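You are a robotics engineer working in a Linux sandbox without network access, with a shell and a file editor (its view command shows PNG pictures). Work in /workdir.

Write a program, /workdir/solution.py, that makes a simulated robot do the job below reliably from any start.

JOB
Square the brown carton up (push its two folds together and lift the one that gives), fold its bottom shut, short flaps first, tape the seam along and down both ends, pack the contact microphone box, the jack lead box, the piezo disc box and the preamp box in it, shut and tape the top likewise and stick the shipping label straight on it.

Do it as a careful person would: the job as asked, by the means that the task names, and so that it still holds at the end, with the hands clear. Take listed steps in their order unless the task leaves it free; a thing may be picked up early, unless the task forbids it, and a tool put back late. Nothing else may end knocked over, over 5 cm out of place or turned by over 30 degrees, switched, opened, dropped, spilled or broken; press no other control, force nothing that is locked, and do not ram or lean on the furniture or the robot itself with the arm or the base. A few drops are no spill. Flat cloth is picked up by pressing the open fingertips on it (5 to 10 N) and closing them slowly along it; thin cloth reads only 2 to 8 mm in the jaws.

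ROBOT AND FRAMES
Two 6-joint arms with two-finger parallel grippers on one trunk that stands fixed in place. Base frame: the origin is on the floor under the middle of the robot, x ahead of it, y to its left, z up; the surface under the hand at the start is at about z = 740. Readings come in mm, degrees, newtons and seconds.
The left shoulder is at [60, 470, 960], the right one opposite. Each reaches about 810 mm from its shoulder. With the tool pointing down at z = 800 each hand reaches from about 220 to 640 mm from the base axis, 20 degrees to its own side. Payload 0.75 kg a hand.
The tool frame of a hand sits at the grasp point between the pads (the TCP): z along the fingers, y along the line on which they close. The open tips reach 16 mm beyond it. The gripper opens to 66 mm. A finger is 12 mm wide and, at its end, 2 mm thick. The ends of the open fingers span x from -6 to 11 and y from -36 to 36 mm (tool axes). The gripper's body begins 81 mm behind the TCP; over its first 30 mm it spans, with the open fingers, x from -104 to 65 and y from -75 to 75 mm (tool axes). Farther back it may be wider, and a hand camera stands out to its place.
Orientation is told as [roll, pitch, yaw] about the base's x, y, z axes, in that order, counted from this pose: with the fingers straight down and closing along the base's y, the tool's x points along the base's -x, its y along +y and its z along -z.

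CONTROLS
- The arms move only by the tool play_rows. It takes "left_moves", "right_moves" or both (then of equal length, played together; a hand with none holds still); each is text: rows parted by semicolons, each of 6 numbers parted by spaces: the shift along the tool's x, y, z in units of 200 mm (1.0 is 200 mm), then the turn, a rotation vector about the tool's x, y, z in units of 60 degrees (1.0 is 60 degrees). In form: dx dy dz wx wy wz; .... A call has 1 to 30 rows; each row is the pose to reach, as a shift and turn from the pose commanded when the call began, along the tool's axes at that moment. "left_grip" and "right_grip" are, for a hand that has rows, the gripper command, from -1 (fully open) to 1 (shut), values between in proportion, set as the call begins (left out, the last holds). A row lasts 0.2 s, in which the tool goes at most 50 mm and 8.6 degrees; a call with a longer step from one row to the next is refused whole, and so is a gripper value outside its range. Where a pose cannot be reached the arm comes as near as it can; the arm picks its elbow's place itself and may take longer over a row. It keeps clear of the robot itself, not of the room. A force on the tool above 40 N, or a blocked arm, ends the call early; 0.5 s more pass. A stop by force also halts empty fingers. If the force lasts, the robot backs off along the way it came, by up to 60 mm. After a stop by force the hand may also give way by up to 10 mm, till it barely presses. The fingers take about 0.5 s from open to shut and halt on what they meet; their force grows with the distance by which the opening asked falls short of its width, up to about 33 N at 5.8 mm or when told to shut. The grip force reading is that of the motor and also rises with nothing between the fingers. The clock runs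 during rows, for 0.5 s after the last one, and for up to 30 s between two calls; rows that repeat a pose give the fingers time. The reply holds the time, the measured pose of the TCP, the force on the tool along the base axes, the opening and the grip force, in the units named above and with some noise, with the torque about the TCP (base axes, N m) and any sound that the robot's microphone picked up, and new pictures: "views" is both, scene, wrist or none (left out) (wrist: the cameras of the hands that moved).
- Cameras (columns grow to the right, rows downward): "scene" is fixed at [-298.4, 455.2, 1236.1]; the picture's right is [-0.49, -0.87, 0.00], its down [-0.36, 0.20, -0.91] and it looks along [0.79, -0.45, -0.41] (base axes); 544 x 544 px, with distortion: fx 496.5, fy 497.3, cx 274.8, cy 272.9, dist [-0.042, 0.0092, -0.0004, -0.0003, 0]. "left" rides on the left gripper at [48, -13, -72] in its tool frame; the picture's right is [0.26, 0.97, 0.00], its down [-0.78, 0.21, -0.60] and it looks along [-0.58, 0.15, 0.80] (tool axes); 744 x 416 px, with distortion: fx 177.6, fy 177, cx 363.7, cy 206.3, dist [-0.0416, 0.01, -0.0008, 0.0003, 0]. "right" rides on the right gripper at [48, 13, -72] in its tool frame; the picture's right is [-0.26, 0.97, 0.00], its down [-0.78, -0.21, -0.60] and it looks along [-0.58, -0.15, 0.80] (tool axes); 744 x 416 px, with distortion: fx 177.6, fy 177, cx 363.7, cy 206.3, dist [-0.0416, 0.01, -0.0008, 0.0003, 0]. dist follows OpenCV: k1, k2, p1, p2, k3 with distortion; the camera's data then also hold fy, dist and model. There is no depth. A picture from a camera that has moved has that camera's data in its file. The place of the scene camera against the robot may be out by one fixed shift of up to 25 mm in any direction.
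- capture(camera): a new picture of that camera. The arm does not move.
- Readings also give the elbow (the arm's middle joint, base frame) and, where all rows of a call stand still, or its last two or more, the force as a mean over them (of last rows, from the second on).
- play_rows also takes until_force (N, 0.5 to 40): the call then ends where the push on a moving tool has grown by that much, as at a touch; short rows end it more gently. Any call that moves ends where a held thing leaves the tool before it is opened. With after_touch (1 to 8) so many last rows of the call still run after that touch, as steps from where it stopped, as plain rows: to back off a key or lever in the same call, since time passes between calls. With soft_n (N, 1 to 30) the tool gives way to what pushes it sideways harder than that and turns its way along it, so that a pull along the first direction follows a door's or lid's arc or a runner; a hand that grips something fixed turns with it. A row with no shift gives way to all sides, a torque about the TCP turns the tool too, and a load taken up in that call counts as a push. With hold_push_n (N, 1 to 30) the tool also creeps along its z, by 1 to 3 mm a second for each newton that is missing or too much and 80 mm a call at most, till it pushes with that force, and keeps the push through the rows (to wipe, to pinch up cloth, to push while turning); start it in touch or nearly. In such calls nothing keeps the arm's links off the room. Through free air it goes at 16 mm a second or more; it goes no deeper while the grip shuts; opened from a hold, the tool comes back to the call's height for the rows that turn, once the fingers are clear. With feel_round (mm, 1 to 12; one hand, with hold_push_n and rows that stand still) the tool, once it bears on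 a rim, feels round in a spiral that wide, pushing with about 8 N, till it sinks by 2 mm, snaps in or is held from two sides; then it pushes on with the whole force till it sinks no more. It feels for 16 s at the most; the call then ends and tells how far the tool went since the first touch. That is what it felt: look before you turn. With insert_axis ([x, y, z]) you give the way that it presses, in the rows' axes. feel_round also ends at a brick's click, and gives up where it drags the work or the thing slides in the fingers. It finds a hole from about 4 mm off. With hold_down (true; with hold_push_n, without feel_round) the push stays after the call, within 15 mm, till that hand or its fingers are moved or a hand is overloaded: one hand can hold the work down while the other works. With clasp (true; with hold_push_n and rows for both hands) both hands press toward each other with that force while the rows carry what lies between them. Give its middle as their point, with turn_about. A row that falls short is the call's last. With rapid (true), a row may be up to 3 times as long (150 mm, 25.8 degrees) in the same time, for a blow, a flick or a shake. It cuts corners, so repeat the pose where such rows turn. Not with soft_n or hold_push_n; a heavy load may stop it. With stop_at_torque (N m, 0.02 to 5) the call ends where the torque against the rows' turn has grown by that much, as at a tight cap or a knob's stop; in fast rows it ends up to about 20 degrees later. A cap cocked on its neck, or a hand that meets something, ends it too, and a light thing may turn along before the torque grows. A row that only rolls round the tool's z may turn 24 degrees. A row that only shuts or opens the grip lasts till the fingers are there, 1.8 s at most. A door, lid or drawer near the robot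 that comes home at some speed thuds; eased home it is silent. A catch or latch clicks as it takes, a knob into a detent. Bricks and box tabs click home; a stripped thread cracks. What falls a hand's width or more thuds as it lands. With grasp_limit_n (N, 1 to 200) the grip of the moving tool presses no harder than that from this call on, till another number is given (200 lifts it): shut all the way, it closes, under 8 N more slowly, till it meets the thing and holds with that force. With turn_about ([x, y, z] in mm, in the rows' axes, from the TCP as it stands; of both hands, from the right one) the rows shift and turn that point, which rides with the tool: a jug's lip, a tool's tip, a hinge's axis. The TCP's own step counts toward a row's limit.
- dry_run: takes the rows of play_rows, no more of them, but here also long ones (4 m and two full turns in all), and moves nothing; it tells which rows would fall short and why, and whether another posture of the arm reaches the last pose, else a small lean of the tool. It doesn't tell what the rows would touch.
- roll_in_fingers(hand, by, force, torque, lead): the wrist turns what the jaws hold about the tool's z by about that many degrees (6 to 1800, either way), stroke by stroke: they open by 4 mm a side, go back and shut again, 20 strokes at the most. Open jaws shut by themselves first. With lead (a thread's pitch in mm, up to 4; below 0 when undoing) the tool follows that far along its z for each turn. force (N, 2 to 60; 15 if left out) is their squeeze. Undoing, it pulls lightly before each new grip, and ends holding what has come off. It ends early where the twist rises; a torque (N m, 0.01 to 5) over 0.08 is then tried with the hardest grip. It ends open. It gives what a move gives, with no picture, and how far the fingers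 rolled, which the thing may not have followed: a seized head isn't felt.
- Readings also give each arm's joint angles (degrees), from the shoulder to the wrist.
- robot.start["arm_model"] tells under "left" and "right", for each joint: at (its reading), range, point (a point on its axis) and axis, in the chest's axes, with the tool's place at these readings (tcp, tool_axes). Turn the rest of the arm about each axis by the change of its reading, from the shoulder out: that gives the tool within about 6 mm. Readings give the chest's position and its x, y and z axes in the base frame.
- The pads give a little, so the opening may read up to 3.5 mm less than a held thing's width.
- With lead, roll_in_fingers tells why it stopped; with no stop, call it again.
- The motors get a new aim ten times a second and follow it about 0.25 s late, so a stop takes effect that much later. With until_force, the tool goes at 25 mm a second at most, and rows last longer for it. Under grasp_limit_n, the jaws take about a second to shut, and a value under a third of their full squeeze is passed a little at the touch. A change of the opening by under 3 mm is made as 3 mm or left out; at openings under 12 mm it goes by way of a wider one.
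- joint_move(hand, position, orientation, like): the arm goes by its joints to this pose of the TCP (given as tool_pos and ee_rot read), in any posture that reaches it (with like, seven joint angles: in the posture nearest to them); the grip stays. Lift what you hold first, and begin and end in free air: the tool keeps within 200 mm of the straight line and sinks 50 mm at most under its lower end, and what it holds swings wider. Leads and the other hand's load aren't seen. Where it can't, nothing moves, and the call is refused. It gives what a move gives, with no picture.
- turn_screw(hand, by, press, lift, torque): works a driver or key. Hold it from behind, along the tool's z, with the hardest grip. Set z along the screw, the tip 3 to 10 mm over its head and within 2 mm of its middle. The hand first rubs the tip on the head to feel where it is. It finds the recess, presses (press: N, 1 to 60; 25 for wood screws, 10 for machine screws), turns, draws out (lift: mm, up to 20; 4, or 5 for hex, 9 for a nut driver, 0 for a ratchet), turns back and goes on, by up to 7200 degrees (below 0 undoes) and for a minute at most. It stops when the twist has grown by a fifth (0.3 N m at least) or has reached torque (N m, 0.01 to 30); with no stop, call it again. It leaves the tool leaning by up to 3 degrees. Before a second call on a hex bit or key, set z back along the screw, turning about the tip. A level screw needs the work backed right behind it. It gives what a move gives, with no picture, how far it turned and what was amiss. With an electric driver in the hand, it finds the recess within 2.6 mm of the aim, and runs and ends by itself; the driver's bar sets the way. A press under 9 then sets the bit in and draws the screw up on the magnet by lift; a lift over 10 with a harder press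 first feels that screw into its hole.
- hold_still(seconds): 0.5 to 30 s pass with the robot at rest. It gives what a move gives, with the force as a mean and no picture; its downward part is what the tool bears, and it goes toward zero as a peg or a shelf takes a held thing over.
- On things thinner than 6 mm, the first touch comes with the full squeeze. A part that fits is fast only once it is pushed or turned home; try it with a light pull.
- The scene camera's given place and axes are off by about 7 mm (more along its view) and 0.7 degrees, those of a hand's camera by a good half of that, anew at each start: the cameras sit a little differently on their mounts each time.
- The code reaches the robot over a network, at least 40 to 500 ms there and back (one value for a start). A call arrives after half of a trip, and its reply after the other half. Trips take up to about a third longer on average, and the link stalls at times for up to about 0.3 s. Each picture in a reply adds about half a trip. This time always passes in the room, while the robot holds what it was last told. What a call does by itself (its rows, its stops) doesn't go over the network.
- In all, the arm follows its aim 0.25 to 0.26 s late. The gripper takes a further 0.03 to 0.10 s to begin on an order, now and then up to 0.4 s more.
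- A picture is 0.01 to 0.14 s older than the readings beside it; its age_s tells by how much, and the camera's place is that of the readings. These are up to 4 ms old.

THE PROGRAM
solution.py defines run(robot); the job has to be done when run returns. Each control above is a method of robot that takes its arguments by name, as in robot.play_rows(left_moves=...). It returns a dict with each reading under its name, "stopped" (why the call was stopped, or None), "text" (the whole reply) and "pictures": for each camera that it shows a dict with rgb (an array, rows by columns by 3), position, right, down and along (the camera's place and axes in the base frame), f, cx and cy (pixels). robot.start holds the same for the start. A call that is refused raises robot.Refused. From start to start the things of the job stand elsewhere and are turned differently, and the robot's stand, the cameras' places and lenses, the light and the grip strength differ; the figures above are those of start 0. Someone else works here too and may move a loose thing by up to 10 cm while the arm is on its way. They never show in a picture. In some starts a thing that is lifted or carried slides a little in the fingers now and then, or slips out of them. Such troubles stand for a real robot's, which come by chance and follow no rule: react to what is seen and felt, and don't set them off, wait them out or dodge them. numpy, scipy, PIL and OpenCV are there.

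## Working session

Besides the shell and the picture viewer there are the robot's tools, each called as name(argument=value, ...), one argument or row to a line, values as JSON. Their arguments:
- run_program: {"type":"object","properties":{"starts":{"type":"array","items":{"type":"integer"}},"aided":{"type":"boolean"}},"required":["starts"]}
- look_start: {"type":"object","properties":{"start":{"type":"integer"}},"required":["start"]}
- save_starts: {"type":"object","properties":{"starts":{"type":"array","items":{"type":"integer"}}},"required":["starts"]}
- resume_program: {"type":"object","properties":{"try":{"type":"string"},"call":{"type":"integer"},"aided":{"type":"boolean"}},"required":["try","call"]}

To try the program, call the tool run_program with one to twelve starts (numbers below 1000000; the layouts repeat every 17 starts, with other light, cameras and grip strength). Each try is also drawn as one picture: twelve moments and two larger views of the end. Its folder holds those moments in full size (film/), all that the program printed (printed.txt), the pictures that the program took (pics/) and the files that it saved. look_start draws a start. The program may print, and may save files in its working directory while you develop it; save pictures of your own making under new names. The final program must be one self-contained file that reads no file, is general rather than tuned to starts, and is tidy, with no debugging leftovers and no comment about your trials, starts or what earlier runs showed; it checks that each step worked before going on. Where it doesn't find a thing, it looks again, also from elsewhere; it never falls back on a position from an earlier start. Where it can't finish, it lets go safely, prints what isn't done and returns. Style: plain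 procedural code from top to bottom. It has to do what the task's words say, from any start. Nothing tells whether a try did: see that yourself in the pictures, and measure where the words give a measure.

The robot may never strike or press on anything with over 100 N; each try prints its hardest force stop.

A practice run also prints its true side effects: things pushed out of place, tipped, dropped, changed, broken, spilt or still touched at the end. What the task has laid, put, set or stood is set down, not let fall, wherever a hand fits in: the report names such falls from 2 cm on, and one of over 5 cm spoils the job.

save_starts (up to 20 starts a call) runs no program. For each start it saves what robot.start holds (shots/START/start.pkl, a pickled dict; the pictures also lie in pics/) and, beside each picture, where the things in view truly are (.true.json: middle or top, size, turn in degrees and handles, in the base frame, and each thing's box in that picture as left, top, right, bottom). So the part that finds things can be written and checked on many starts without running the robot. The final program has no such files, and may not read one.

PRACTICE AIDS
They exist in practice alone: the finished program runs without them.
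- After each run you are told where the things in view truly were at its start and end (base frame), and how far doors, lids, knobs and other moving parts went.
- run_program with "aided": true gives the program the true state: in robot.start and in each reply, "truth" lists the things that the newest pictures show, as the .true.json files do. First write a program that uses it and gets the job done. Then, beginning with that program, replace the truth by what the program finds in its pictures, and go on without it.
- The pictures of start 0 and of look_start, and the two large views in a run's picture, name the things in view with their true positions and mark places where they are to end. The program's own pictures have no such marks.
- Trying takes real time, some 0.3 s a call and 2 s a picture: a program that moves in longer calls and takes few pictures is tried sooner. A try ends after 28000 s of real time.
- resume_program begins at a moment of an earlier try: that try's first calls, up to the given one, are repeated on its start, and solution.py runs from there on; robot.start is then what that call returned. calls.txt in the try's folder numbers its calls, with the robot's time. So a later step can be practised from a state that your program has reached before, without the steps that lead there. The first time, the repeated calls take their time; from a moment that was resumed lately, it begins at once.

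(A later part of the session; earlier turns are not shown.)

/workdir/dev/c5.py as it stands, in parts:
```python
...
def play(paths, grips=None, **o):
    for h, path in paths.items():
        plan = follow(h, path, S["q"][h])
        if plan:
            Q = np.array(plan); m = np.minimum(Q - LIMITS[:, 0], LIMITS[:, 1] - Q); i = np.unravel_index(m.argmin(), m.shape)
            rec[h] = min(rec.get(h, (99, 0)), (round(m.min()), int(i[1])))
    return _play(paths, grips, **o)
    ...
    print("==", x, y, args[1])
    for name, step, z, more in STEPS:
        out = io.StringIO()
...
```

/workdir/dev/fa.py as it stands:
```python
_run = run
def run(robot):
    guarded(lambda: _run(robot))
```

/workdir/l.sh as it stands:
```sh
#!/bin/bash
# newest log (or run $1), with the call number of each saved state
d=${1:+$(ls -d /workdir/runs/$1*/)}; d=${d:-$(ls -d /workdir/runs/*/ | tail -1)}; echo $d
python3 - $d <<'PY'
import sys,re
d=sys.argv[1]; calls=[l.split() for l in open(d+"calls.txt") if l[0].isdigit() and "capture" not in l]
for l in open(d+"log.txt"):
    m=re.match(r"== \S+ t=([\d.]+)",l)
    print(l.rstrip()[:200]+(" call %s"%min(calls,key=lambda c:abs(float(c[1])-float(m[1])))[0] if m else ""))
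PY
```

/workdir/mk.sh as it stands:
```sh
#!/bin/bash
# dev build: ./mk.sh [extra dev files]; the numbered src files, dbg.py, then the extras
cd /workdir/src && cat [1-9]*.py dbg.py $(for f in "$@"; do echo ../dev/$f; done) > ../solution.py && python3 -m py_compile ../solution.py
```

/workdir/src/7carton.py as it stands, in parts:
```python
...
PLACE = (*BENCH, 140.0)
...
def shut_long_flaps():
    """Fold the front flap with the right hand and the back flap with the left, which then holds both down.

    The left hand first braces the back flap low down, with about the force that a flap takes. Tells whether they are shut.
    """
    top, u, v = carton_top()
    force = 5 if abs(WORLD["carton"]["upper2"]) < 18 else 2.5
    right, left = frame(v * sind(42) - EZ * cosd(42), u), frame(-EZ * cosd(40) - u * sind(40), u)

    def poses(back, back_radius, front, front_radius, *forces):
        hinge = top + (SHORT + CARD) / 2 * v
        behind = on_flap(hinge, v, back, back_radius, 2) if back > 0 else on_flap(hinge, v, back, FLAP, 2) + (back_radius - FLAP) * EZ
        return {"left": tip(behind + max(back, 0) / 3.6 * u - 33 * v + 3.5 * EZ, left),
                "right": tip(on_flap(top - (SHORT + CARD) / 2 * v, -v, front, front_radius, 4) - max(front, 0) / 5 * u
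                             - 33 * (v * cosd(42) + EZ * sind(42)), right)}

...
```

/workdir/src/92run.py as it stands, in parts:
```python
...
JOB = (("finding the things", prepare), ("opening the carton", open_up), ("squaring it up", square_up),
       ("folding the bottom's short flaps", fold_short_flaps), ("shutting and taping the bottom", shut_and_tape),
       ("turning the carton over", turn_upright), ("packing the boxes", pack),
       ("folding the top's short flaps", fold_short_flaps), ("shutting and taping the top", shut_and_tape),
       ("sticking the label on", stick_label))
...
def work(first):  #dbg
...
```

```bash
cd /workdir && sed -e 's/rec\[h\] = min(rec.get(h, (99, 0)), (round(m.min()), int(i\[1\])))/rec[h] = min(rec.get(h, (99, 0)), (round(np.abs(Q[:, 4]).min()), round(np.abs(np.diff(np.vstack([S["q"][h], Q])[:, 3])).max())))/' dev/c5.py > dev/c6.py && python3 dev/c6.py "[(385,-25),(385,-38)]" "(136,140,144)"
```

```text
== 385 -25 (136,140,144)
crease 1  l38(3) r48(2)  | l39(3) r48(2)  | l39(5) r48(2)  
crease 2  l36(3) r65(1)  | l38(3) r68(1)  | l40(2) r71(1)  
crease b  l36(3) r72(1)  | l38(3) r75(1)  | FAIL           
long b    l27(1) r11(0)  | l30(1) r9(0)   | l33(1) r9(0)   
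tape b    l23(15) r26(5) | l22(16) r26(5) | l21(17) r26(5) near!
flip      l21(10) r51(1) | l21(10) r53(1) | l21(10) r53(0) 
spread    l47(2) r26(3)  | l44(2) r30(3)  | l40(3) r34(3)  
pack      l43(0)         | l42(0)         | l41(0)         
crease t  l25(3) r61(1)  | l27(3) r65(1)  | l29(2) r69(1)  
long t    l14(2) r7(0)   | l14(2) r2(29)  | l16(3) r0(52)  
tape t    l10(33) r17(6) | l9(35) r18(6)  | l8(42) r19(5)  near!
label     l19(1) r58(0)  | l23(1) r61(0)  | l27(1) r65(0)  
== 385 -38 (136,140,144)
crease 1  l39(3) r48(2)  | l40(5) r48(2)  | l40(5) r48(2)  
crease 2  l38(3) r64(1)  | l39(3) r68(1)  | l41(2) r71(1)  
crease b  l38(3) r71(1)  | l39(3) r75(1)  | FAIL           
long b    l28(1) r10(0)  | l31(1) r8(0)   | l34(1) r9(0)   
tape b    l23(14) r26(5) | l22(15) r26(5) | l21(16) r26(5) near!
flip      l21(10) r52(1) | l21(10) r53(1) | l21(10) r53(0) 
spread    l48(2) r26(3)  | l45(2) r30(3)  | l41(3) r34(3)  
pack      l45(0)         | l44(0)         | l43(0)         
crease t  l26(3) r61(1)  | l28(2) r65(1)  | l31(2) r68(1)  
long t    l15(1) r6(8)   | l16(2) r2(21)  | FAIL           
tape t    l11(31) r17(6) | l9(34) r18(6)  | l8(36) r18(11) near!
label     l21(1) r59(0)  | l24(1) r62(0)  | l28(1) r66(0)  
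```

```bash
cd /workdir && sed -i 's/right, left = frame(v \* sind(42) - EZ \* cosd(42), u), frame/right, left = frame(v * sind(42) - EZ * cosd(42), u) @ about_y(SK), frame/' src/7carton.py && for sk in -18 18; do echo "SK=$sk" > dev/sk.py; ./mk.sh fa.py sk.py; for c in c5 c6; do sed 's/    for name, step, z, more in STEPS:/    for name, step, z, more in [s for s in STEPS if s[0].startswith("long")]:/' dev/$c.py > /tmp/c.py; python3 /tmp/c.py "[(385,-30)]" "(132,136,140,144,148)"; done; grep room /tmp/mock/log.txt | tr '\n' ' '; echo; done
```

```text
== 385 -30 (132,136,140,144,148)
long b    l46(1) r0(5)   | l46(1) r2(5)   | l45(1) r5(5)   | l44(1) r8(5)   | l43(1) r12(5)  near!
long t    l38(1) r37(2)  | l38(1) r34(2)  | l38(1) r31(2)  | l37(1) r28(2)  | l36(1) r26(2)  near!
== 385 -30 (132,136,140,144,148)
long b    l25(1) r38(0)  | l28(1) r34(0)  | l30(1) r29(0)  | l33(1) r25(0)  | l37(1) r20(0)  near!
long t    l15(2) r34(0)  | l15(1) r30(0)  | l15(2) r26(0)  | l16(3) r23(0)  | l19(3) r19(0)  near!
room 43 room 43 room 42 room 40 room 38 room 20 room 20 room 20 room 20 room 20 
== 385 -30 (132,136,140,144,148)
long b    l46(1) r45(2)  | l46(1) r46(2)  | l45(1) r48(2)  | l44(1) r50(2)  | l43(1) r52(1)  
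long t    l38(1) r25(2)  | l38(1) r25(2)  | l38(1) r27(2)  | l37(1) r29(2)  | l36(1) r31(2)  
== 385 -30 (132,136,140,144,148)
long b    l25(1) r16(0)  | l28(1) r21(0)  | l30(1) r25(0)  | l33(1) r30(0)  | l37(1) r34(0)  
long t    l15(2) r13(3)  | l15(1) r17(2)  | l15(2) r22(2)  | l16(3) r27(0)  | l19(3) r31(0)  
room 43 room 43 room 42 room 40 room 38 room 19 room 19 room 23 room 24 room 22 
```

```bash
cd /workdir && sed -i 's/ @ about_y(SK), frame/ @ about_y(17), frame/; s/^PLACE = .*/PLACE = (385.0, -30.0, 139.0)/' src/7carton.py && ./mk.sh fa.py && python3 dev/mock.py $(seq 0 16) 2>&1 | grep -v "^The carton is packed" | cut -c1-160 | awk '{k=$0; gsub(/[0-9]+/,"",k); if (k ~ /^call/ && n[k]++>2) next; print}'; grep -E "FAILED|Error" /tmp/mock/log.txt | cut -c1-300
```

```text
call 259 hands within 4 ['with_gun1678', 'tape_seam1316', 'roll1284', 'glide1017']
mock 0 ok: 328 calls, t=831, cpu 5.7
mock 1 ok: 329 calls, t=849, cpu 5.7
mock 2 ok: 339 calls, t=869, cpu 6.2
mock 3 ok: 335 calls, t=847, cpu 6.2
mock 4 ok: 330 calls, t=843, cpu 5.8
call 263 hands within 4 ['with_gun1678', 'tape_seam1316', 'roll1284', 'glide1017']
mock 5 ok: 332 calls, t=849, cpu 6.1
mock 6 ok: 328 calls, t=839, cpu 6.0
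mock 7 ok: 340 calls, t=886, cpu 6.9
mock 8 ok: 331 calls, t=850, cpu 5.9
mock 9 ok: 328 calls, t=829, cpu 6.3
mock 10 ok: 334 calls, t=856, cpu 6.0
mock 11 ok: 330 calls, t=853, cpu 6.0
mock 12 ok: 329 calls, t=860, cpu 6.2
mock 13 ok: 325 calls, t=837, cpu 6.0
mock 14 ok: 336 calls, t=845, cpu 6.0
mock 15 ok: 328 calls, t=837, cpu 6.3
mock 16 ok: 334 calls, t=845, cpu 5.8
```

run_program(
  starts=[1,3,5,10],
  aided=true,
)

```text
start 1: the program ran to its end; ended at 599 s after 284 calls; force stops 0; side effects: none; picture: runs/075_start1/film.png
truly, at the start (base frame, mm): brown carton middle [475.0, 35.0, 742.0], turned -90.0 degrees; contact microphone box middle [589.0, 403.0, 766.0], turned 26.0 degrees; brown carton inside top [432.0, 35.0, 818.0], turned -90.0 degrees; jack lead box middle [510.0, 260.0, 765.0], turned 84.0 degrees; piezo disc box middle [629.0, 251.0, 760.0], turned -130.0 degrees; preamp box middle [358.0, 365.0, 766.0], turned 18.0 degrees; shipping label middle [500.0, -476.0, 815.0], turned -92.0 degrees; order board middle [466.0, 313.0, 744.0], turned -99.0 degrees; brown carton back bottom flap middle [388.0, -115.0, 751.0], turned to 0.0 degrees (shut 90.0, open 0.0); brown carton front bottom flap middle [388.0, 35.0, 742.0], turned to 0.0 degrees (shut 90.0, open 0.0); brown carton left bottom flap middle [392.0, 65.0, 748.0], turned to 0.0 degrees (shut 90.0, open 0.0); brown carton back wall middle [475.0, -115.0, 751.0], turned to 178.0 degrees (shut 90.0, open 0.0); brown carton left wall middle [475.0, 65.0, 748.0], turned to 2.0 degrees (shut 90.0, open 0.0); brown carton left top flap middle [557.0, 65.0, 748.0], turned to 0.0 degrees (shut 90.0, open 0.0); brown carton back top flap middle [561.0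, -115.0, 751.0], turned to 0.0 degrees (shut 90.0, open 0.0); brown carton front top flap middle [561.0, 35.0, 742.0], turned to 0.0 degrees (shut 90.0, open 0.0)
truly, at the end (base frame, mm): brown carton middle [398.0, 95.0, 864.0], turned -4.0 degrees; contact microphone box middle [582.0, 453.0, 766.0], turned 33.0 degrees; brown carton inside top [403.0, 172.0, 906.0], turned -4.0 degrees; jack lead box middle [518.0, 300.0, 765.0], turned 90.0 degrees; piezo disc box middle [645.0, 284.0, 758.0], turned -174.0 degrees; preamp box middle [356.0, 388.0, 766.0], turned 24.0 degrees; shipping label middle [500.0, -476.0, 815.0], turned -92.0 degrees; brown carton back bottom flap middle [411.0, 234.0, 947.0], turned to 22.9 degrees (shut 90.0, open 0.0); brown carton back wall middle [412.0, 248.0, 864.0], turned to 91.6 degrees (shut 90.0, open 0.0); brown carton left bottom flap middle [336.0, 175.0, 910.0], turned to 86.5 degrees (shut 90.0, open 0.0); brown carton left wall middle [298.0, 179.0, 864.0], turned to 88.4 degrees (shut 90.0, open 0.0); brown carton right bottom flap middle [474.0, 168.0, 911.0], turned to 86.3 degrees (shut 90.0, open 0.0); brown carton back top flap middle [412.0, 244.0, 778.0], turned to 6.3 degrees (shut 90.0, open 0.0); brown carton front bottom flap middle [397.0, 85.0, 949.0], turned to -15.3 degrees (shut 90.0, open 0.0); brown carton left top flap middle [297.0, 179.0, 781.0], turned to -1.4 degrees (shut 90.0, open 0.0); brown carton right wall middle [512.0, 165.0, 864.0], turned to 88.4 degrees (shut 90.0, open 0.0)
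truly, parts that move: brown carton back bottom flap turns from 90 (shut) to 0 (open) degrees: 0 at the start, -23 to 51.2 on the way, 22.9 at the end; brown carton front bottom flap turns from 90 (shut) to 0 (open) degrees: 0 at the start, -30.4 to 6.7 on the way, -15.3 at the end; brown carton left bottom flap turns from 90 (shut) to 0 (open) degrees: 0 at the start, 0 to 144.9 on the way, 86.5 at the end; brown carton back wall turns from 90 (shut) to 0 (open) degrees: 178 at the start, 45 to 178 on the way, 91.6 at the end; brown carton left wall turns from 90 (shut) to 0 (open) degrees: 2 at the start, 2 to 135 on the way, 88.4 at the end; brown carton left top flap turns from 90 (shut) to 0 (open) degrees: 0 at the start, -1.4 to 0 on the way, -1.4 at the end; brown carton back top flap turns from 90 (shut) to 0 (open) degrees: 0 at the start, -1.2 to 16.8 on the way, 6.3 at the end; brown carton front top flap turns from 90 (shut) to 0 (open) degrees: 0 at the start, -4.7 to 3.5 on the way, 1.6 at the end
the tape gun does not get over the carton's edge
an arm has no posture for the next step
an arm has no posture for the next step
Stopped, because an arm has no posture for the next step. Not done: shutting and taping the bottom; turning the carton over; packing the boxes; folding the top's short flaps; shutting and taping the top; sticking the label on.

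start 3: the program ran to its end; ended at 614 s after 266 calls; force stops 2, the hardest at 40 N; side effects: none; picture: runs/075_start3/film.png
truly, at the start (base frame, mm): brown carton middle [425.0, 85.0, 742.0], turned -90.0 degrees; contact microphone box middle [596.0, 409.0, 767.0], turned -77.0 degrees; brown carton inside top [382.0, 85.0, 818.0], turned -90.0 degrees; jack lead box middle [487.0, 449.0, 765.0], turned -171.0 degrees; piezo disc box middle [566.0, 288.0, 763.0], turned -48.0 degrees; preamp box middle [464.0, 299.0, 766.0], turned 98.0 degrees; shipping label middle [448.0, -424.0, 815.0], turned -102.0 degrees; brown carton back bottom flap middle [338.0, -65.0, 751.0], turned to 0.0 degrees (shut 90.0, open 0.0); brown carton back wall middle [425.0, -65.0, 751.0], turned to 178.0 degrees (shut 90.0, open 0.0); brown carton front bottom flap middle [338.0, 85.0, 742.0], turned to 0.0 degrees (shut 90.0, open 0.0); brown carton left bottom flap middle [342.0, 115.0, 748.0], turned to 0.0 degrees (shut 90.0, open 0.0); brown carton left wall middle [425.0, 115.0, 748.0], turned to 2.0 degrees (shut 90.0, open 0.0); brown carton back top flap middle [511.0, -65.0, 751.0], turned to 0.0 degrees (shut 90.0, open 0.0); brown carton front top flap middle [511.0, 85.0, 742.0], turned to 0.0 degrees (shut 90.0, open 0.0); brown carton left top flap middle [507.0, 115.0, 748.0], turned to 0.0 degrees (shut 90.0, open 0.0); order board middle [464.0, 355.0, 744.0], turned -84.0 degrees
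truly, at the end (base frame, mm): brown carton middle [266.0, -128.0, 864.0], turned -39.0 degrees; contact microphone box middle [596.0, 409.0, 767.0], turned -77.0 degrees; brown carton inside top [315.0, -69.0, 906.0], turned -39.0 degrees; jack lead box middle [487.0, 449.0, 765.0], turned -171.0 degrees; piezo disc box middle [566.0, 288.0, 763.0], turned -48.0 degrees; preamp box middle [464.0, 299.0, 766.0], turned 98.0 degrees; shipping label middle [448.0, -424.0, 815.0], turned -102.0 degrees; brown carton right bottom flap middle [372.0, -113.0, 906.0], turned to 92.1 degrees (shut 90.0, open 0.0); brown carton front bottom flap middle [286.0, -104.0, 935.0], turned to 53.0 degrees (shut 90.0, open 0.0); brown carton right wall middle [400.0, -139.0, 864.0], turned to 87.4 degrees (shut 90.0, open 0.0); red tape gun middle [420.0, -259.0, 769.0], turned 10.0 degrees; label feeder middle [473.0, -429.0, 777.0], turned -102.0 degrees; order board middle [464.0, 355.0, 744.0], turned -84.0 degrees; brown carton right top flap middle [399.0, -139.0, 781.0], turned to 1.1 degrees (shut 90.0, open 0.0); brown carton front top flap middle [266.0, -128.0, 778.0], turned to 0.2 degrees (shut 90.0, open 0.0); brown carton back bottom flap middle [368.0, -14.0, 950.0], turned to 1.7 degrees (shut 90.0, open 0.0)
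truly, parts that move: brown carton back bottom flap turns from 90 (shut) to 0 (open) degrees: 0 at the start, -23.3 to 12.6 on the way, 1.7 at the end; brown carton back wall turns from 90 (shut) to 0 (open) degrees: 178 at the start, 45 to 178 on the way, 92.6 at the end; brown carton front bottom flap turns from 90 (shut) to 0 (open) degrees: 0 at the start, -1.5 to 90.4 on the way, 53 at the end; brown carton left bottom flap turns from 90 (shut) to 0 (open) degrees: 0 at the start, -0.4 to 151.7 on the way, 91 at the end; brown carton left wall turns from 90 (shut) to 0 (open) degrees: 2 at the start, 2 to 135 on the way, 87.4 at the end; brown carton back top flap turns from 90 (shut) to 0 (open) degrees: 0 at the start, -21.4 to 0 on the way, -9.3 at the end; brown carton front top flap turns from 90 (shut) to 0 (open) degrees: 0 at the start, -0.9 to 8.2 on the way, 0.2 at the end; brown carton left top flap turns from 90 (shut) to 0 (open) degrees: 0 at the start, -1.7 to 2.5 on the way, 1.2 at the end
the tape gun does not get over the carton's edge
Stopped, because the seam is not taped. Not done: shutting and taping the bottom; turning the carton over; packing the boxes; folding the top's short flaps; shutting and taping the top; sticking the label on.

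start 5: the program ran to its end; ended at 834 s after 350 calls; force stops 1, the hardest at 40 N; side effects: none; picture: runs/075_start5/film.png
truly, at the start (base frame, mm): brown carton middle [425.0, 85.0, 742.0], turned -90.0 degrees; contact microphone box middle [535.0, 412.0, 767.0], turned -105.0 degrees; brown carton inside top [382.0, 85.0, 818.0], turned -90.0 degrees; jack lead box middle [349.0, 453.0, 763.0], turned 117.0 degrees; piezo disc box middle [431.0, 240.0, 762.0], turned -80.0 degrees; preamp box middle [400.0, 323.0, 766.0], turned -79.0 degrees; shipping label middle [445.0, -431.0, 815.0], turned -95.0 degrees; order board middle [439.0, 347.0, 744.0], turned -88.0 degrees; brown carton back bottom flap middle [338.0, -65.0, 751.0], turned to 0.0 degrees (shut 90.0, open 0.0); brown carton back wall middle [425.0, -65.0, 751.0], turned to 178.0 degrees (shut 90.0, open 0.0); brown carton front bottom flap middle [338.0, 85.0, 742.0], turned to 0.0 degrees (shut 90.0, open 0.0); brown carton left wall middle [425.0, 115.0, 748.0], turned to 2.0 degrees (shut 90.0, open 0.0); brown carton left bottom flap middle [342.0, 115.0, 748.0], turned to 0.0 degrees (shut 90.0, open 0.0); brown carton left top flap middle [507.0, 115.0, 748.0], turned to 0.0 degrees (shut 90.0, open 0.0); brown carton front top flap middle [511.0, 85.0, 742.0], turned to 0.0 degrees (shut 90.0, open 0.0); brown carton back top flap middle [511.0, -65.0, 751.0], turned to 0.0 degrees (shut 90.0, open 0.0)
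truly, at the end (base frame, mm): brown carton middle [253.0, 14.0, 864.0], turned -62.0 degrees; contact microphone box middle [535.0, 412.0, 767.0], turned -105.0 degrees; brown carton inside top [320.0, 50.0, 906.0], turned -62.0 degrees; jack lead box middle [349.0, 453.0, 763.0], turned 117.0 degrees; piezo disc box middle [435.0, 235.0, 760.0], turned -88.0 degrees; preamp box middle [400.0, 323.0, 766.0], turned -79.0 degrees; shipping label middle [445.0, -431.0, 815.0], turned -95.0 degrees; brown carton left wall middle [271.0, 143.0, 864.0], turned to 88.4 degrees (shut 90.0, open 0.0); brown carton left bottom flap middle [288.0, 109.0, 909.0], turned to 88.3 degrees (shut 90.0, open 0.0); brown carton back bottom flap middle [363.0, 69.0, 935.0], turned to 53.2 degrees (shut 90.0, open 0.0); order board middle [439.0, 347.0, 744.0], turned -88.0 degrees; label feeder middle [471.0, -433.0, 777.0], turned -95.0 degrees; red tape gun middle [456.0, -255.0, 769.0], turned 4.0 degrees; brown carton back wall middle [390.0, 83.0, 864.0], turned to 91.6 degrees (shut 90.0, open 0.0); brown carton left top flap middle [271.0, 142.0, 781.0], turned to 1.3 degrees (shut 90.0, open 0.0); brown carton front bottom flap middle [280.0, 29.0, 935.0], turned to 53.3 degrees (shut 90.0, open 0.0)
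truly, parts that move: brown carton back bottom flap turns from 90 (shut) to 0 (open) degrees: 0 at the start, -18.2 to 90.3 on the way, 53.2 at the end; brown carton back wall turns from 90 (shut) to 0 (open) degrees: 178 at the start, 45 to 178 on the way, 91.6 at the end; brown carton front bottom flap turns from 90 (shut) to 0 (open) degrees: 0 at the start, -0.1 to 90.3 on the way, 53.3 at the end; brown carton left wall turns from 90 (shut) to 0 (open) degrees: 2 at the start, 2 to 135 on the way, 88.4 at the end; brown carton left bottom flap turns from 90 (shut) to 0 (open) degrees: 0 at the start, -0.6 to 145.9 on the way, 88.3 at the end; brown carton left top flap turns from 90 (shut) to 0 (open) degrees: 0 at the start, -1.4 to 1.4 on the way, 1.3 at the end; brown carton front top flap turns from 90 (shut) to 0 (open) degrees: 0 at the start, -1.2 to 7.2 on the way, -0 at the end; brown carton back top flap turns from 90 (shut) to 0 (open) degrees: 0 at the start, -21.7 to 0.4 on the way, -8.7 at the end
the tape gun is held up
an arm has no posture for the next step
an arm has no posture for the next step
an arm has no posture for the next step
Stopped, because the seam is not taped. Not done: shutting and taping the bottom; turning the carton over; packing the boxes; folding the top's short flaps; shutting and taping the top; sticking the label on.

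start 10: the program ran to its end; ended at 499 s after 216 calls; force stops 1, the hardest at 40 N; side effects: none; picture: runs/075_start10/film.png
truly, at the start (base frame, mm): brown carton middle [425.0, -15.0, 742.0], turned -90.0 degrees; contact microphone box middle [393.0, 276.0, 767.0], turned -123.0 degrees; brown carton inside top [382.0, -15.0, 818.0], turned -90.0 degrees; jack lead box middle [429.0, 400.0, 762.0], turned -75.0 degrees; piezo disc box middle [526.0, 189.0, 763.0], turned 155.0 degrees; preamp box middle [357.0, 180.0, 765.0], turned 8.0 degrees; shipping label middle [453.0, -523.0, 815.0], turned -86.0 degrees; brown carton back bottom flap middle [338.0, -165.0, 751.0], turned to 0.0 degrees (shut 90.0, open 0.0); brown carton front bottom flap middle [338.0, -15.0, 742.0], turned to 0.0 degrees (shut 90.0, open 0.0); brown carton left bottom flap middle [342.0, 15.0, 748.0], turned to 0.0 degrees (shut 90.0, open 0.0); brown carton back wall middle [425.0, -165.0, 751.0], turned to 178.0 degrees (shut 90.0, open 0.0); order board middle [432.0, 271.0, 744.0], turned -106.0 degrees; brown carton left wall middle [425.0, 15.0, 748.0], turned to 2.0 degrees (shut 90.0, open 0.0); brown carton back top flap middle [511.0, -165.0, 751.0], turned to 0.0 degrees (shut 90.0, open 0.0); brown carton front top flap middle [511.0, -15.0, 742.0], turned to 0.0 degrees (shut 90.0, open 0.0); brown carton left top flap middle [507.0, 15.0, 748.0], turned to 0.0 degrees (shut 90.0, open 0.0)
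truly, at the end (base frame, mm): brown carton middle [303.0, -125.0, 864.0], turned -27.0 degrees; contact microphone box middle [393.0, 276.0, 767.0], turned -123.0 degrees; brown carton inside top [338.0, -56.0, 906.0], turned -27.0 degrees; jack lead box middle [429.0, 400.0, 762.0], turned -75.0 degrees; piezo disc box middle [526.0, 189.0, 763.0], turned 155.0 degrees; preamp box middle [357.0, 180.0, 765.0], turned 8.0 degrees; shipping label middle [453.0, -523.0, 815.0], turned -86.0 degrees; brown carton front bottom flap middle [317.0, -97.0, 935.0], turned to 53.0 degrees (shut 90.0, open 0.0); red tape gun middle [445.0, -365.0, 769.0], turned 10.0 degrees; brown carton right bottom flap middle [403.0, -88.0, 908.0], turned to 89.5 degrees (shut 90.0, open 0.0); order board middle [432.0, 271.0, 744.0], turned -106.0 degrees; brown carton right wall middle [436.0, -107.0, 864.0], turned to 87.4 degrees (shut 90.0, open 0.0); brown carton front top flap middle [303.0, -126.0, 778.0], turned to -0.4 degrees (shut 90.0, open 0.0); label feeder middle [479.0, -521.0, 777.0], turned -86.0 degrees; brown carton left bottom flap middle [279.0, -28.0, 908.0], turned to 90.1 degrees (shut 90.0, open 0.0); brown carton right top flap middle [435.0, -107.0, 781.0], turned to 1.0 degrees (shut 90.0, open 0.0)
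truly, parts that move: brown carton back bottom flap turns from 90 (shut) to 0 (open) degrees: 0 at the start, -19 to 7.8 on the way, 1.8 at the end; brown carton front bottom flap turns from 90 (shut) to 0 (open) degrees: 0 at the start, -0.9 to 90.3 on the way, 53 at the end; brown carton left bottom flap turns from 90 (shut) to 0 (open) degrees: 0 at the start, -1.2 to 150.3 on the way, 90.1 at the end; brown carton back wall turns from 90 (shut) to 0 (open) degrees: 178 at the start, 45 to 178 on the way, 92.6 at the end; brown carton left wall turns from 90 (shut) to 0 (open) degrees: 2 at the start, 2 to 135 on the way, 87.4 at the end; brown carton back top flap turns from 90 (shut) to 0 (open) degrees: 0 at the start, -21.6 to 0 on the way, -9.7 at the end; brown carton front top flap turns from 90 (shut) to 0 (open) degrees: 0 at the start, -1.6 to 8.9 on the way, -0.4 at the end; brown carton left top flap turns from 90 (shut) to 0 (open) degrees: 0 at the start, -1.8 to 2.6 on the way, 1.2 at the end
Stopped, because the seam is not taped. Not done: shutting and taping the bottom; turning the carton over; packing the boxes; folding the top's short flaps; shutting and taping the top; sticking the label on.
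```

```bash
cd /workdir && ./l.sh 075_start3 | sed -n '7,75p' | cut -c1-175
```

```text
  see#26 preamp 0.95 [467,295,768] phi 7 tilt 1 || err [3, -4, 2] yaw -1 tilt 0
  see#26 gun 0.82 [375,-288,769] phi 11 tilt 0 || err [-1, -3, 0] yaw -0 tilt 0
  see#26 label 0.92 [443,-429,815] phi -12 tilt 0 || err [-5, -5, 0] yaw -0 tilt 0
== s1 t=110.0 call 45
lane -36 room 4
  see#29 carton 0.92 [424,7,0] phi 89 th 2 0/0/0/0 || [425,10,746] yaw -90 tilt 0 phi 90 th 2 b 0/0/0/-0 t 0/0/?/-0
pushed 360.3 t=126.3 | l [396,196,759] off [5,2,1] F [-7,24,9] w 0.0 | r [393,-178,758] off [7,2,1] F [-5,-24,3] w 0.0
lifted 351.1 t=130.2 | l [397,196,759] off [6,2,1] F [-1,15,9] w 0.0 | r [395,-161,822] off [9,3,6] F [0,-12,-2] w 0.0
== spread t=139.2 call 58
  see#32 carton 0.97 [427,8,0] phi 89 th 21 0/0/0/0 || [427,12,770] yaw -91 tilt 0 phi 89 th 21 b 0/0/?/0 t 0/0/?/-0
room 18
  see#34 carton 0.91 [425,9,0] phi 88 th 22 0/0/0/0 || [427,13,770] yaw -91 tilt 0 th 21 b 0/0/0/0 t 0/0/0/?
in t=159.2 | l [340,331,1000] off [0,1,0] F [5,-3,1] w 0.0 | r [330,9,804] off [-1,-1,-3] F [-2,-6,2] w 62.1
shut t=162.0 | l [340,332,1000] off [0,2,0] F [5,-2,1] w 0.0 | r [332,9,845] off [2,-1,-1] F [4,5,-6] w 2.6
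stood t=168.9 | l [340,332,1000] off [0,2,0] F [4,-1,0] w 0.0 | r [420,-27,984] off [2,-2,6] F [0,0,9] w 2.3
  see#37 carton 0.86 [412,-13,865] phi 89 th 20 -7/0/-0/-1 || [412,-10,864] yaw -90 tilt 90 phi 89 th 19 b -7/-0/0/0 t ?/-1/1/1
== s2 t=189.3 call 79
  see#40 carton 0.80 [413,-15,864] phi 88 th 21 -6/1/-1/-2 || [412,-10,864] yaw -90 tilt 90 phi 89 th 19 b -7/-0/0/0 t ?/-1/?/1
pinched t=208.2 | l [416,93,976] off [0,1,0] F [6,-8,0] w 2.3 | r [408,-120,971] off [0,-2,-5] F [1,2,1] w 2.3
twisted t=216.2 | l [370,76,986] off [-5,-4,-1] F [8,-12,2] w 2.3 | r [401,-135,986] off [5,-6,-1] F [-3,-5,-1] w 2.3
  see#43 carton 0.84 [387,-28,865] phi 100 th 87 -7/2/-1/-2 || [387,-25,864] yaw -79 tilt 90 phi 101 th 87 b -7/1/0/-0 t ?/-1/?/1
== s3 t=229.9 call 94
room 22
  see#46 carton 0.83 [388,-28,865] phi 100 th 86 -7/1/1/61 || [387,-25,864] yaw -79 tilt 90 phi 101 th 87 b -7/1/0/-0 t ?/-1/?/1
   !! 254.0 stopped in row 2 (left hand): the held thing left the tool; the commanded pose is now the measured one
creased t=255.4 | l [370,75,894] off [1,1,3] F [-2,3,-1] w 19.4 | r [410,-133,893] off [5,-3,1] F [-2,-4,-3] w 18.8
  see#49 carton 0.93 [386,-31,866] phi 140 th 88 -8/100/-1/101 || [386,-28,864] yaw -39 tilt 90 phi 141 th 87 b -7/99/-1/99 t ?/-1/1/?
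== s4 t=276.8 call 110
room 42
  see#52 carton 0.89 [387,-33,866] phi 140 th 87 -9/100/-1/100 || [386,-28,864] yaw -39 tilt 90 phi 141 th 87 b -7/99/-1/99 t 0/?/1/?
long t=296.7 | l [411,13,964] off [3,2,-7] F [-4,9,0] w 66.1 | r [312,-121,956] off [-2,1,-4] F [-5,-6,-1] w 65.5
long t=301.5 | l [404,6,964] off [-3,-5,-6] F [-3,5,0] w 66.1 | r [351,-90,902] off [-9,6,-5] F [-3,3,10] w 66.1
   !! 307.1 stopped in row 24 (left hand): the force on the tool passed its limit at 40 N (the readings are from after the stop); the commande
long t=307.1 | l [395,9,941] off [0,0,0] F [1,-1,3] w 66.1 | r [351,-91,902] off [0,0,0] F [0,-1,2] w 66.1
  see#55 carton 0.78 [385,-38,866] phi 142 th 88 7/92/66/92 || [386,-34,864] yaw -38 tilt 90 phi 142 th 89 b 8/92/60/93 t -0/-1/?/?
== shut t=309.7 call 124
  see#58 carton 0.88 [386,-37,865] phi 143 th 89 2/92/54/94 || [386,-33,864] yaw -36 tilt 90 phi 144 th 87 b 2/92/52/93 t ?/-1/1/?
room 38
  see#61 carton 0.90 [386,-38,865] phi 143 th 88 -1/92/53/94 || [386,-33,864] yaw -36 tilt 90 phi 144 th 87 b 2/92/52/93 t -0/?/1/?
long t=338.2 | l [404,5,969] off [-1,-1,0] F [-5,8,0] w 66.1 | r [320,-132,958] off [0,-1,-1] F [-4,-5,0] w 65.8
long t=343.1 | l [401,2,969] off [-4,-4,1] F [-1,1,2] w 66.1 | r [358,-101,903] off [-5,2,-4] F [0,1,11] w 66.1
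long t=348.7 | l [391,4,941] off [34,20,11] F [12,-5,33] w 66.1 | r [358,-102,902] off [-6,1,-4] F [-5,-4,5] w 66.1
  see#64 carton 0.59 [365,-59,865] phi 140 th 89 -46/92/66/92 || [362,-56,866] yaw -41 tilt 90 phi 140 th 92 b 12/91/76/93 t -14/-1/?/?
== shut+ t=351.3 call 142
  see#67 carton 0.80 [367,-48,865] phi 142 th 90 -1/91/55/93 || [369,-44,864] yaw -37 tilt 90 phi 143 th 89 b 2/91/53/92 t ?/-1/0/?
room 38
  see#70 carton 0.81 [368,-49,865] phi 142 th 89 -1/92/55/93 || [369,-44,864] yaw -37 tilt 90 phi 143 th 89 b 2/91/53/92 t -1/?/0/?
long t=379.1 | l [387,-6,970] off [0,0,0] F [-3,8,-1] w 66.1 | r [299,-141,958] off [0,0,-2] F [-5,-6,0] w 65.8
long t=384.0 | l [383,-8,968] off [-4,-3,-1] F [-2,3,2] w 66.1 | r [338,-112,902] off [-6,2,-5] F [-2,0,11] w 66.1
long t=389.7 | l [373,-8,941] off [34,18,10] F [13,-6,33] w 66.1 | r [338,-113,903] off [-6,1,-4] F [-6,-4,4] w 66.1
  see#73 carton 0.58 [345,-70,865] phi 139 th 90 -51/92/69/92 || [342,-67,866] yaw -42 tilt 90 phi 138 th 92 b 13/91/75/92 t -14/-1/?/?
== shut++ t=392.3 call 159
  see#76 carton 0.78 [349,-57,865] phi 141 th 89 -1/91/55/93 || [351,-53,864] yaw -38 tilt 90 phi 142 th 88 b 2/91/53/92 t ?/-1/-1/?
room 38
  see#79 carton 0.80 [350,-58,865] phi 142 th 88 -2/92/55/93 || [351,-53,864] yaw -38 tilt 90 phi 142 th 88 b 2/91/53/92 t -1/?/-1/?
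long t=419.6 | l [370,-15,970] off [-1,0,0] F [-4,9,-2] w 66.1 | r [279,-150,957] off [-1,0,-2] F [-4,-5,0] w 65.8
long t=424.4 | l [367,-18,970] off [-4,-3,1] F [0,2,2] w 66.1 | r [320,-121,903] off [-5,2,-4] F [-1,1,10] w 66.1
long t=430.1 | l [357,-17,940] off [35,18,10] F [11,-4,34] w 66.1 | r [319,-122,903] off [-6,1,-4] F [-4,-5,5] w 66.1
  see#82 carton 0.44 [326,-76,865] phi 141 th 89 -50/92/61/92 || [320,-79,865] yaw -42 tilt 90 phi 138 th 92 b 11/91/74/92 t -18/-1/?/?
== shut+++ t=432.7 call 176
  see#84 gun 0.77 [376,-288,769] phi 10
  see#86 gun 0.80 [376,-288,769] phi 11 tilt 0 || err [0, -3, 0] yaw -0 tilt 0
gun t=451.9 | r [375,-288,766] off [-1,0,0] F [-5,-4,5] w 21.8
== gun t=455.3 call 188
  see#88 gun 0.72 [2,0,2] phi 0 tilt 87 || err [-2, -6, -3] yaw 31 tilt 87
grasp [ 3.8 -0.3 -2.1] [158.9  32.5 101.5]
  see#90 carton 0.38 [337,-67,865] phi 140 th 89 90/92/90/92 || [318,-80,866] yaw -42 tilt 91 phi 138 th 92 b 11/91/74/92 t -20/-1/?/?
   !! 470.8 stopped in row 4 (left hand): the force on the tool passed its limit at 40 N (the readings are from after the stop); the commanded
  -142 -50 -40 read [-153,-5,2] F [-1,1,-7] w 21.8 true [-151,0,3] lean -27 tip 2 c [9,-29]
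```

```bash
cd /workdir && for s in 1 5 10; do echo "--- $s"; ./l.sh 075_start$s/ 2>/dev/null >/dev/null; grep -vE "^room|^==|see#2[0-9] " runs/075_start$s/log.txt | awk '/^creased/{f=1} f' | head -$([ $s = 10 ] && echo 9 || echo 24) | cut -c1-170; done; grep -h -E "MOVED|unseen|DROPPED" runs/075*/log.txt
```

```text
--- 1
creased t=246.9 | l [368,77,896] off [1,1,3] F [-1,4,3] w 21.3 | r [410,-129,897] off [5,-2,4] F [-4,-4,2] w 21.3
  see#49 carton 0.89 [388,-29,866] phi 138 th 90 -8/89/0/88 || [392,-26,864] yaw -41 tilt 90 phi 139 th 88 b -7/87/-1/86 t ?/-1/1/?
  see#52 carton 0.88 [388,-30,865] phi 138 th 89 -7/88/1/87 || [392,-26,864] yaw -41 tilt 90 phi 139 th 88 b -7/87/-1/86 t 0/?/1/?
long t=284.3 | l [413,15,972] off [2,3,1] F [-4,9,-2] w 65.9 | r [315,-121,959] off [1,-2,-2] F [-6,-6,0] w 65.7
long t=289.0 | l [430,28,971] off [20,16,1] F [1,10,0] w 65.9 | r [356,-96,901] off [-5,-2,-6] F [-4,-6,11] w 65.5
long t=294.4 | l [357,-4,928] off [-4,2,-4] F [1,-3,22] w 65.2 | r [357,-98,895] off [-3,-4,-13] F [-3,-2,-3] w 65.7
  see#55 carton 0.25 [402,-20,866] phi 141 th 90 52/92/-29/92 || [396,31,863] yaw -13 tilt 90 phi 167 th 89 b 27/92/-12/86 t ?/-1/-4/?
  see#57 gun 0.56* [433,-340,769] phi 10
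  see#59 gun 0.65* [433,-341,769] phi 11 tilt 0 || err [-4, -4, 0] yaw 1 tilt 0
gun t=314.7 | r [434,-339,768] off [0,1,0] F [-4,-2,6] w 21.7
  see#61 gun 0.68 [-1,-0,-1] phi 0 tilt 86 || err [-4, -7, -2] yaw 32 tilt 86
grasp [-0.3  0.5 -1.5] [157.9  32.1  97.8]
  see#63 carton 0.12 [395,-24,866] phi 139 th 90 90/92/90/92 || [396,33,863] yaw -13 tilt 90 phi 167 th 89 b 28/93/-13/86 t ?/-1/?/?
  -142 -50 -40 read [-145,1,-48] F [-1,1,-1] w 21.7 true [-143,9,-47] lean -40 tip -0 c [23,3] 
  -130 -50 -40 read [-129,-1,-54] F [-8,10,-8] w 21.7 true [-127,7,-52] lean -40 tip -0 c [23,3] 
  -120 -50 -40 read [-96,-2,-47] F [-13,12,-7] w 21.7 true [-95,8,-47] lean -41 tip -0 c [25,5] 
  -120 -32 -38 read [-92,1,-22] F [-7,3,-10] w 21.9 true [-94,13,-25] lean -37 tip -2 c [25,7] 
  -120 -12 -30 read [-92,2,-7] F [-11,12,-6] w 21.9 true [-95,13,-11] lean -28 tip -2 c [25,7] 
  -120  -6 -26 read [-93,3,0] F [-7,9,-5] w 21.9 true [-95,12,-1] lean -25 tip -2 c [25,7] 
  -116   9 -21 read [-103,0,6] F [-4,5,-6] w 21.7 true [-105,9,4] lean -18 tip -1 c [25,8] 
  -114  10 -21 read [-101,1,9] F [-6,11,-4] w 21.7 true [-102,10,8] lean -19 tip -2 c [25,8] 
  -110  11 -21 read [-98,1,11] F [-7,12,-3] w 21.7 true [-100,11,9] lean -18 tip -2 c [25,8] 
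  -108  12 -21 read [-96,1,11] F [-7,12,-5] w 21.7 true [-98,10,9] lean -18 tip -2 c [25,8] 
  -104  13 -21 read [-96,0,11] F [-7,11,-4] w 21.7 true [-96,10,11] lean -18 tip -2 c [25,8] 
--- 5
creased t=268.0 | l [369,73,895] off [1,-1,3] F [-4,6,1] w 21.2 | r [406,-131,895] off [1,-1,3] F [-2,-4,3] w 21.5
  see#49 carton 0.93 [387,-29,866] phi 139 th 90 -7/87/0/87 || [390,-27,864] yaw -41 tilt 90 phi 139 th 89 b -5/87/-0/85 t ?/-1/1/?
  see#52 carton 0.92 [387,-30,865] phi 139 th 89 -6/87/-0/86 || [390,-27,864] yaw -41 tilt 90 phi 139 th 89 b -5/87/-0/85 t 0/?/1/?
long t=307.1 | l [409,13,969] off [0,1,-1] F [-4,9,-1] w 66.0 | r [314,-121,957] off [-1,-1,-3] F [-4,-5,1] w 65.8
long t=312.1 | l [405,8,968] off [-5,-4,-2] F [-5,8,-1] w 66.0 | r [356,-92,902] off [-4,2,-5] F [0,3,7] w 66.0
long t=317.9 | l [391,13,940] off [31,19,8] F [10,-3,30] w 66.0 | r [355,-94,902] off [-5,1,-5] F [-4,-2,4] w 66.0
  see#55 carton 0.24 [385,-38,866] phi 139 th 90 60/92/-69/92 || [370,-54,864] yaw -41 tilt 91 phi 140 th 92 b 6/88/70/89 t -20/-1/?/?
  see#57 gun 0.74* [400,-280,770] phi 6
  see#59 gun 0.73* [400,-280,769] phi 6 tilt 0 || err [-2, -1, 0] yaw 0 tilt 0
gun t=344.9 | r [400,-278,768] off [1,2,1] F [-3,-3,5] w 21.7
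  see#61 gun 0.70 [-1,1,-3] phi 0 tilt 87 || err [-2, -2, -3] yaw 36 tilt 88
grasp [-1.  -1.3  0.5] [153.   31.  105.9]
  see#63 carton 0.37 [384,-34,866] phi 139 th 90 90/92/90/92 || [369,-54,865] yaw -41 tilt 91 phi 139 th 92 b 6/88/70/89 t -21/?/?/?
  -142 -50 -40 read [-145,1,-48] F [1,0,-1] w 21.7 true [-146,5,-48] lean -39 tip -1 c [-2,-31] 
  -130 -50 -40 read [-130,-1,-54] F [-10,12,-8] w 21.7 true [-130,4,-53] lean -40 tip -0 c [-2,-31] 
   !! 370.6 stopped in row 4 (left hand): the force on the tool passed its limit at 40 N (the readings are from after the stop); the commanded
  -120 -50 -40 read [-122,-2,-54] F [3,-5,-3] w 21.7 true [-123,2,-55] lean -38 tip -1 c [-3,-27] 
  -120 -32 -38 read [-111,1,-17] F [-7,2,-9] w 21.8 true [-115,4,-21] lean -36 tip -1 c [9,-32] 
  -120 -12 -30 read [-108,3,-6] F [-12,10,-6] w 21.8 true [-114,7,-9] lean -27 tip -1 c [11,-32] 
  -120  -6 -26 read [-108,3,-2] F [-9,10,-5] w 21.8 true [-115,6,-7] lean -23 tip -0 c [11,-32] 
  -116   9 -21 read [-107,1,7] F [-5,7,-6] w 21.8 true [-112,6,5] lean -19 tip -1 c [11,-31] 
  -114  10 -21 read [-107,1,8] F [-5,7,-6] w 21.7 true [-111,5,6] lean -19 tip -1 c [11,-31] 
  -110  11 -21 read [-106,1,9] F [-7,10,-4] w 21.7 true [-110,6,8] lean -18 tip -1 c [11,-31] 
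  -108  12 -21 read [-101,1,12] F [-7,11,-2] w 21.7 true [-106,5,11] lean -19 tip -1 c [11,-31] 
--- 10
creased t=236.6 | l [370,74,892] off [1,0,0] F [-5,7,0] w 20.5 | r [406,-131,893] off [2,-1,1] F [-5,-5,2] w 21.3
   !! 241.6 stopped in row 19 (right hand): the held thing left the tool; the commanded pose is now the measured one
  see#49 carton 0.88 [387,-36,866] phi 140 th 88 -6/95/-1/98 || [386,-36,864] yaw -40 tilt 90 phi 140 th 87 b -6/95/-1/96 t ?/-1/1/?
  see#52 carton 0.89 [388,-35,866] phi 140 th 88 -6/94/-2/97 || [386,-36,864] yaw -40 tilt 90 phi 140 th 87 b -6/95/-1/96 t -0/?/1/?
long t=276.5 | l [410,7,965] off [1,1,-6] F [-4,10,-1] w 66.1 | r [316,-127,958] off [-1,0,-3] F [-5,-6,-1] w 65.7
long t=281.3 | l [405,1,965] off [-4,-5,-5] F [-2,4,0] w 66.1 | r [355,-96,902] off [-6,5,-6] F [-1,1,9] w 66.1
long t=286.8 | l [394,4,941] off [33,17,9] F [13,-6,35] w 66.1 | r [354,-99,902] off [-8,3,-6] F [-3,-2,4] w 66.1
  see#55 carton 0.78 [371,-62,866] phi 141 th 88 1/92/74/92 || [366,-60,866] yaw -39 tilt 91 phi 141 th 92 b 7/90/71/90 t -21/-1/?/?
  see#58 carton 0.91 [372,-45,865] phi 142 th 88 -1/90/53/91 || [372,-45,864] yaw -38 tilt 90 phi 142 th 87 b 1/90/52/90 t ?/-1/-0/?
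  unseen: support 0.49 of 156
```

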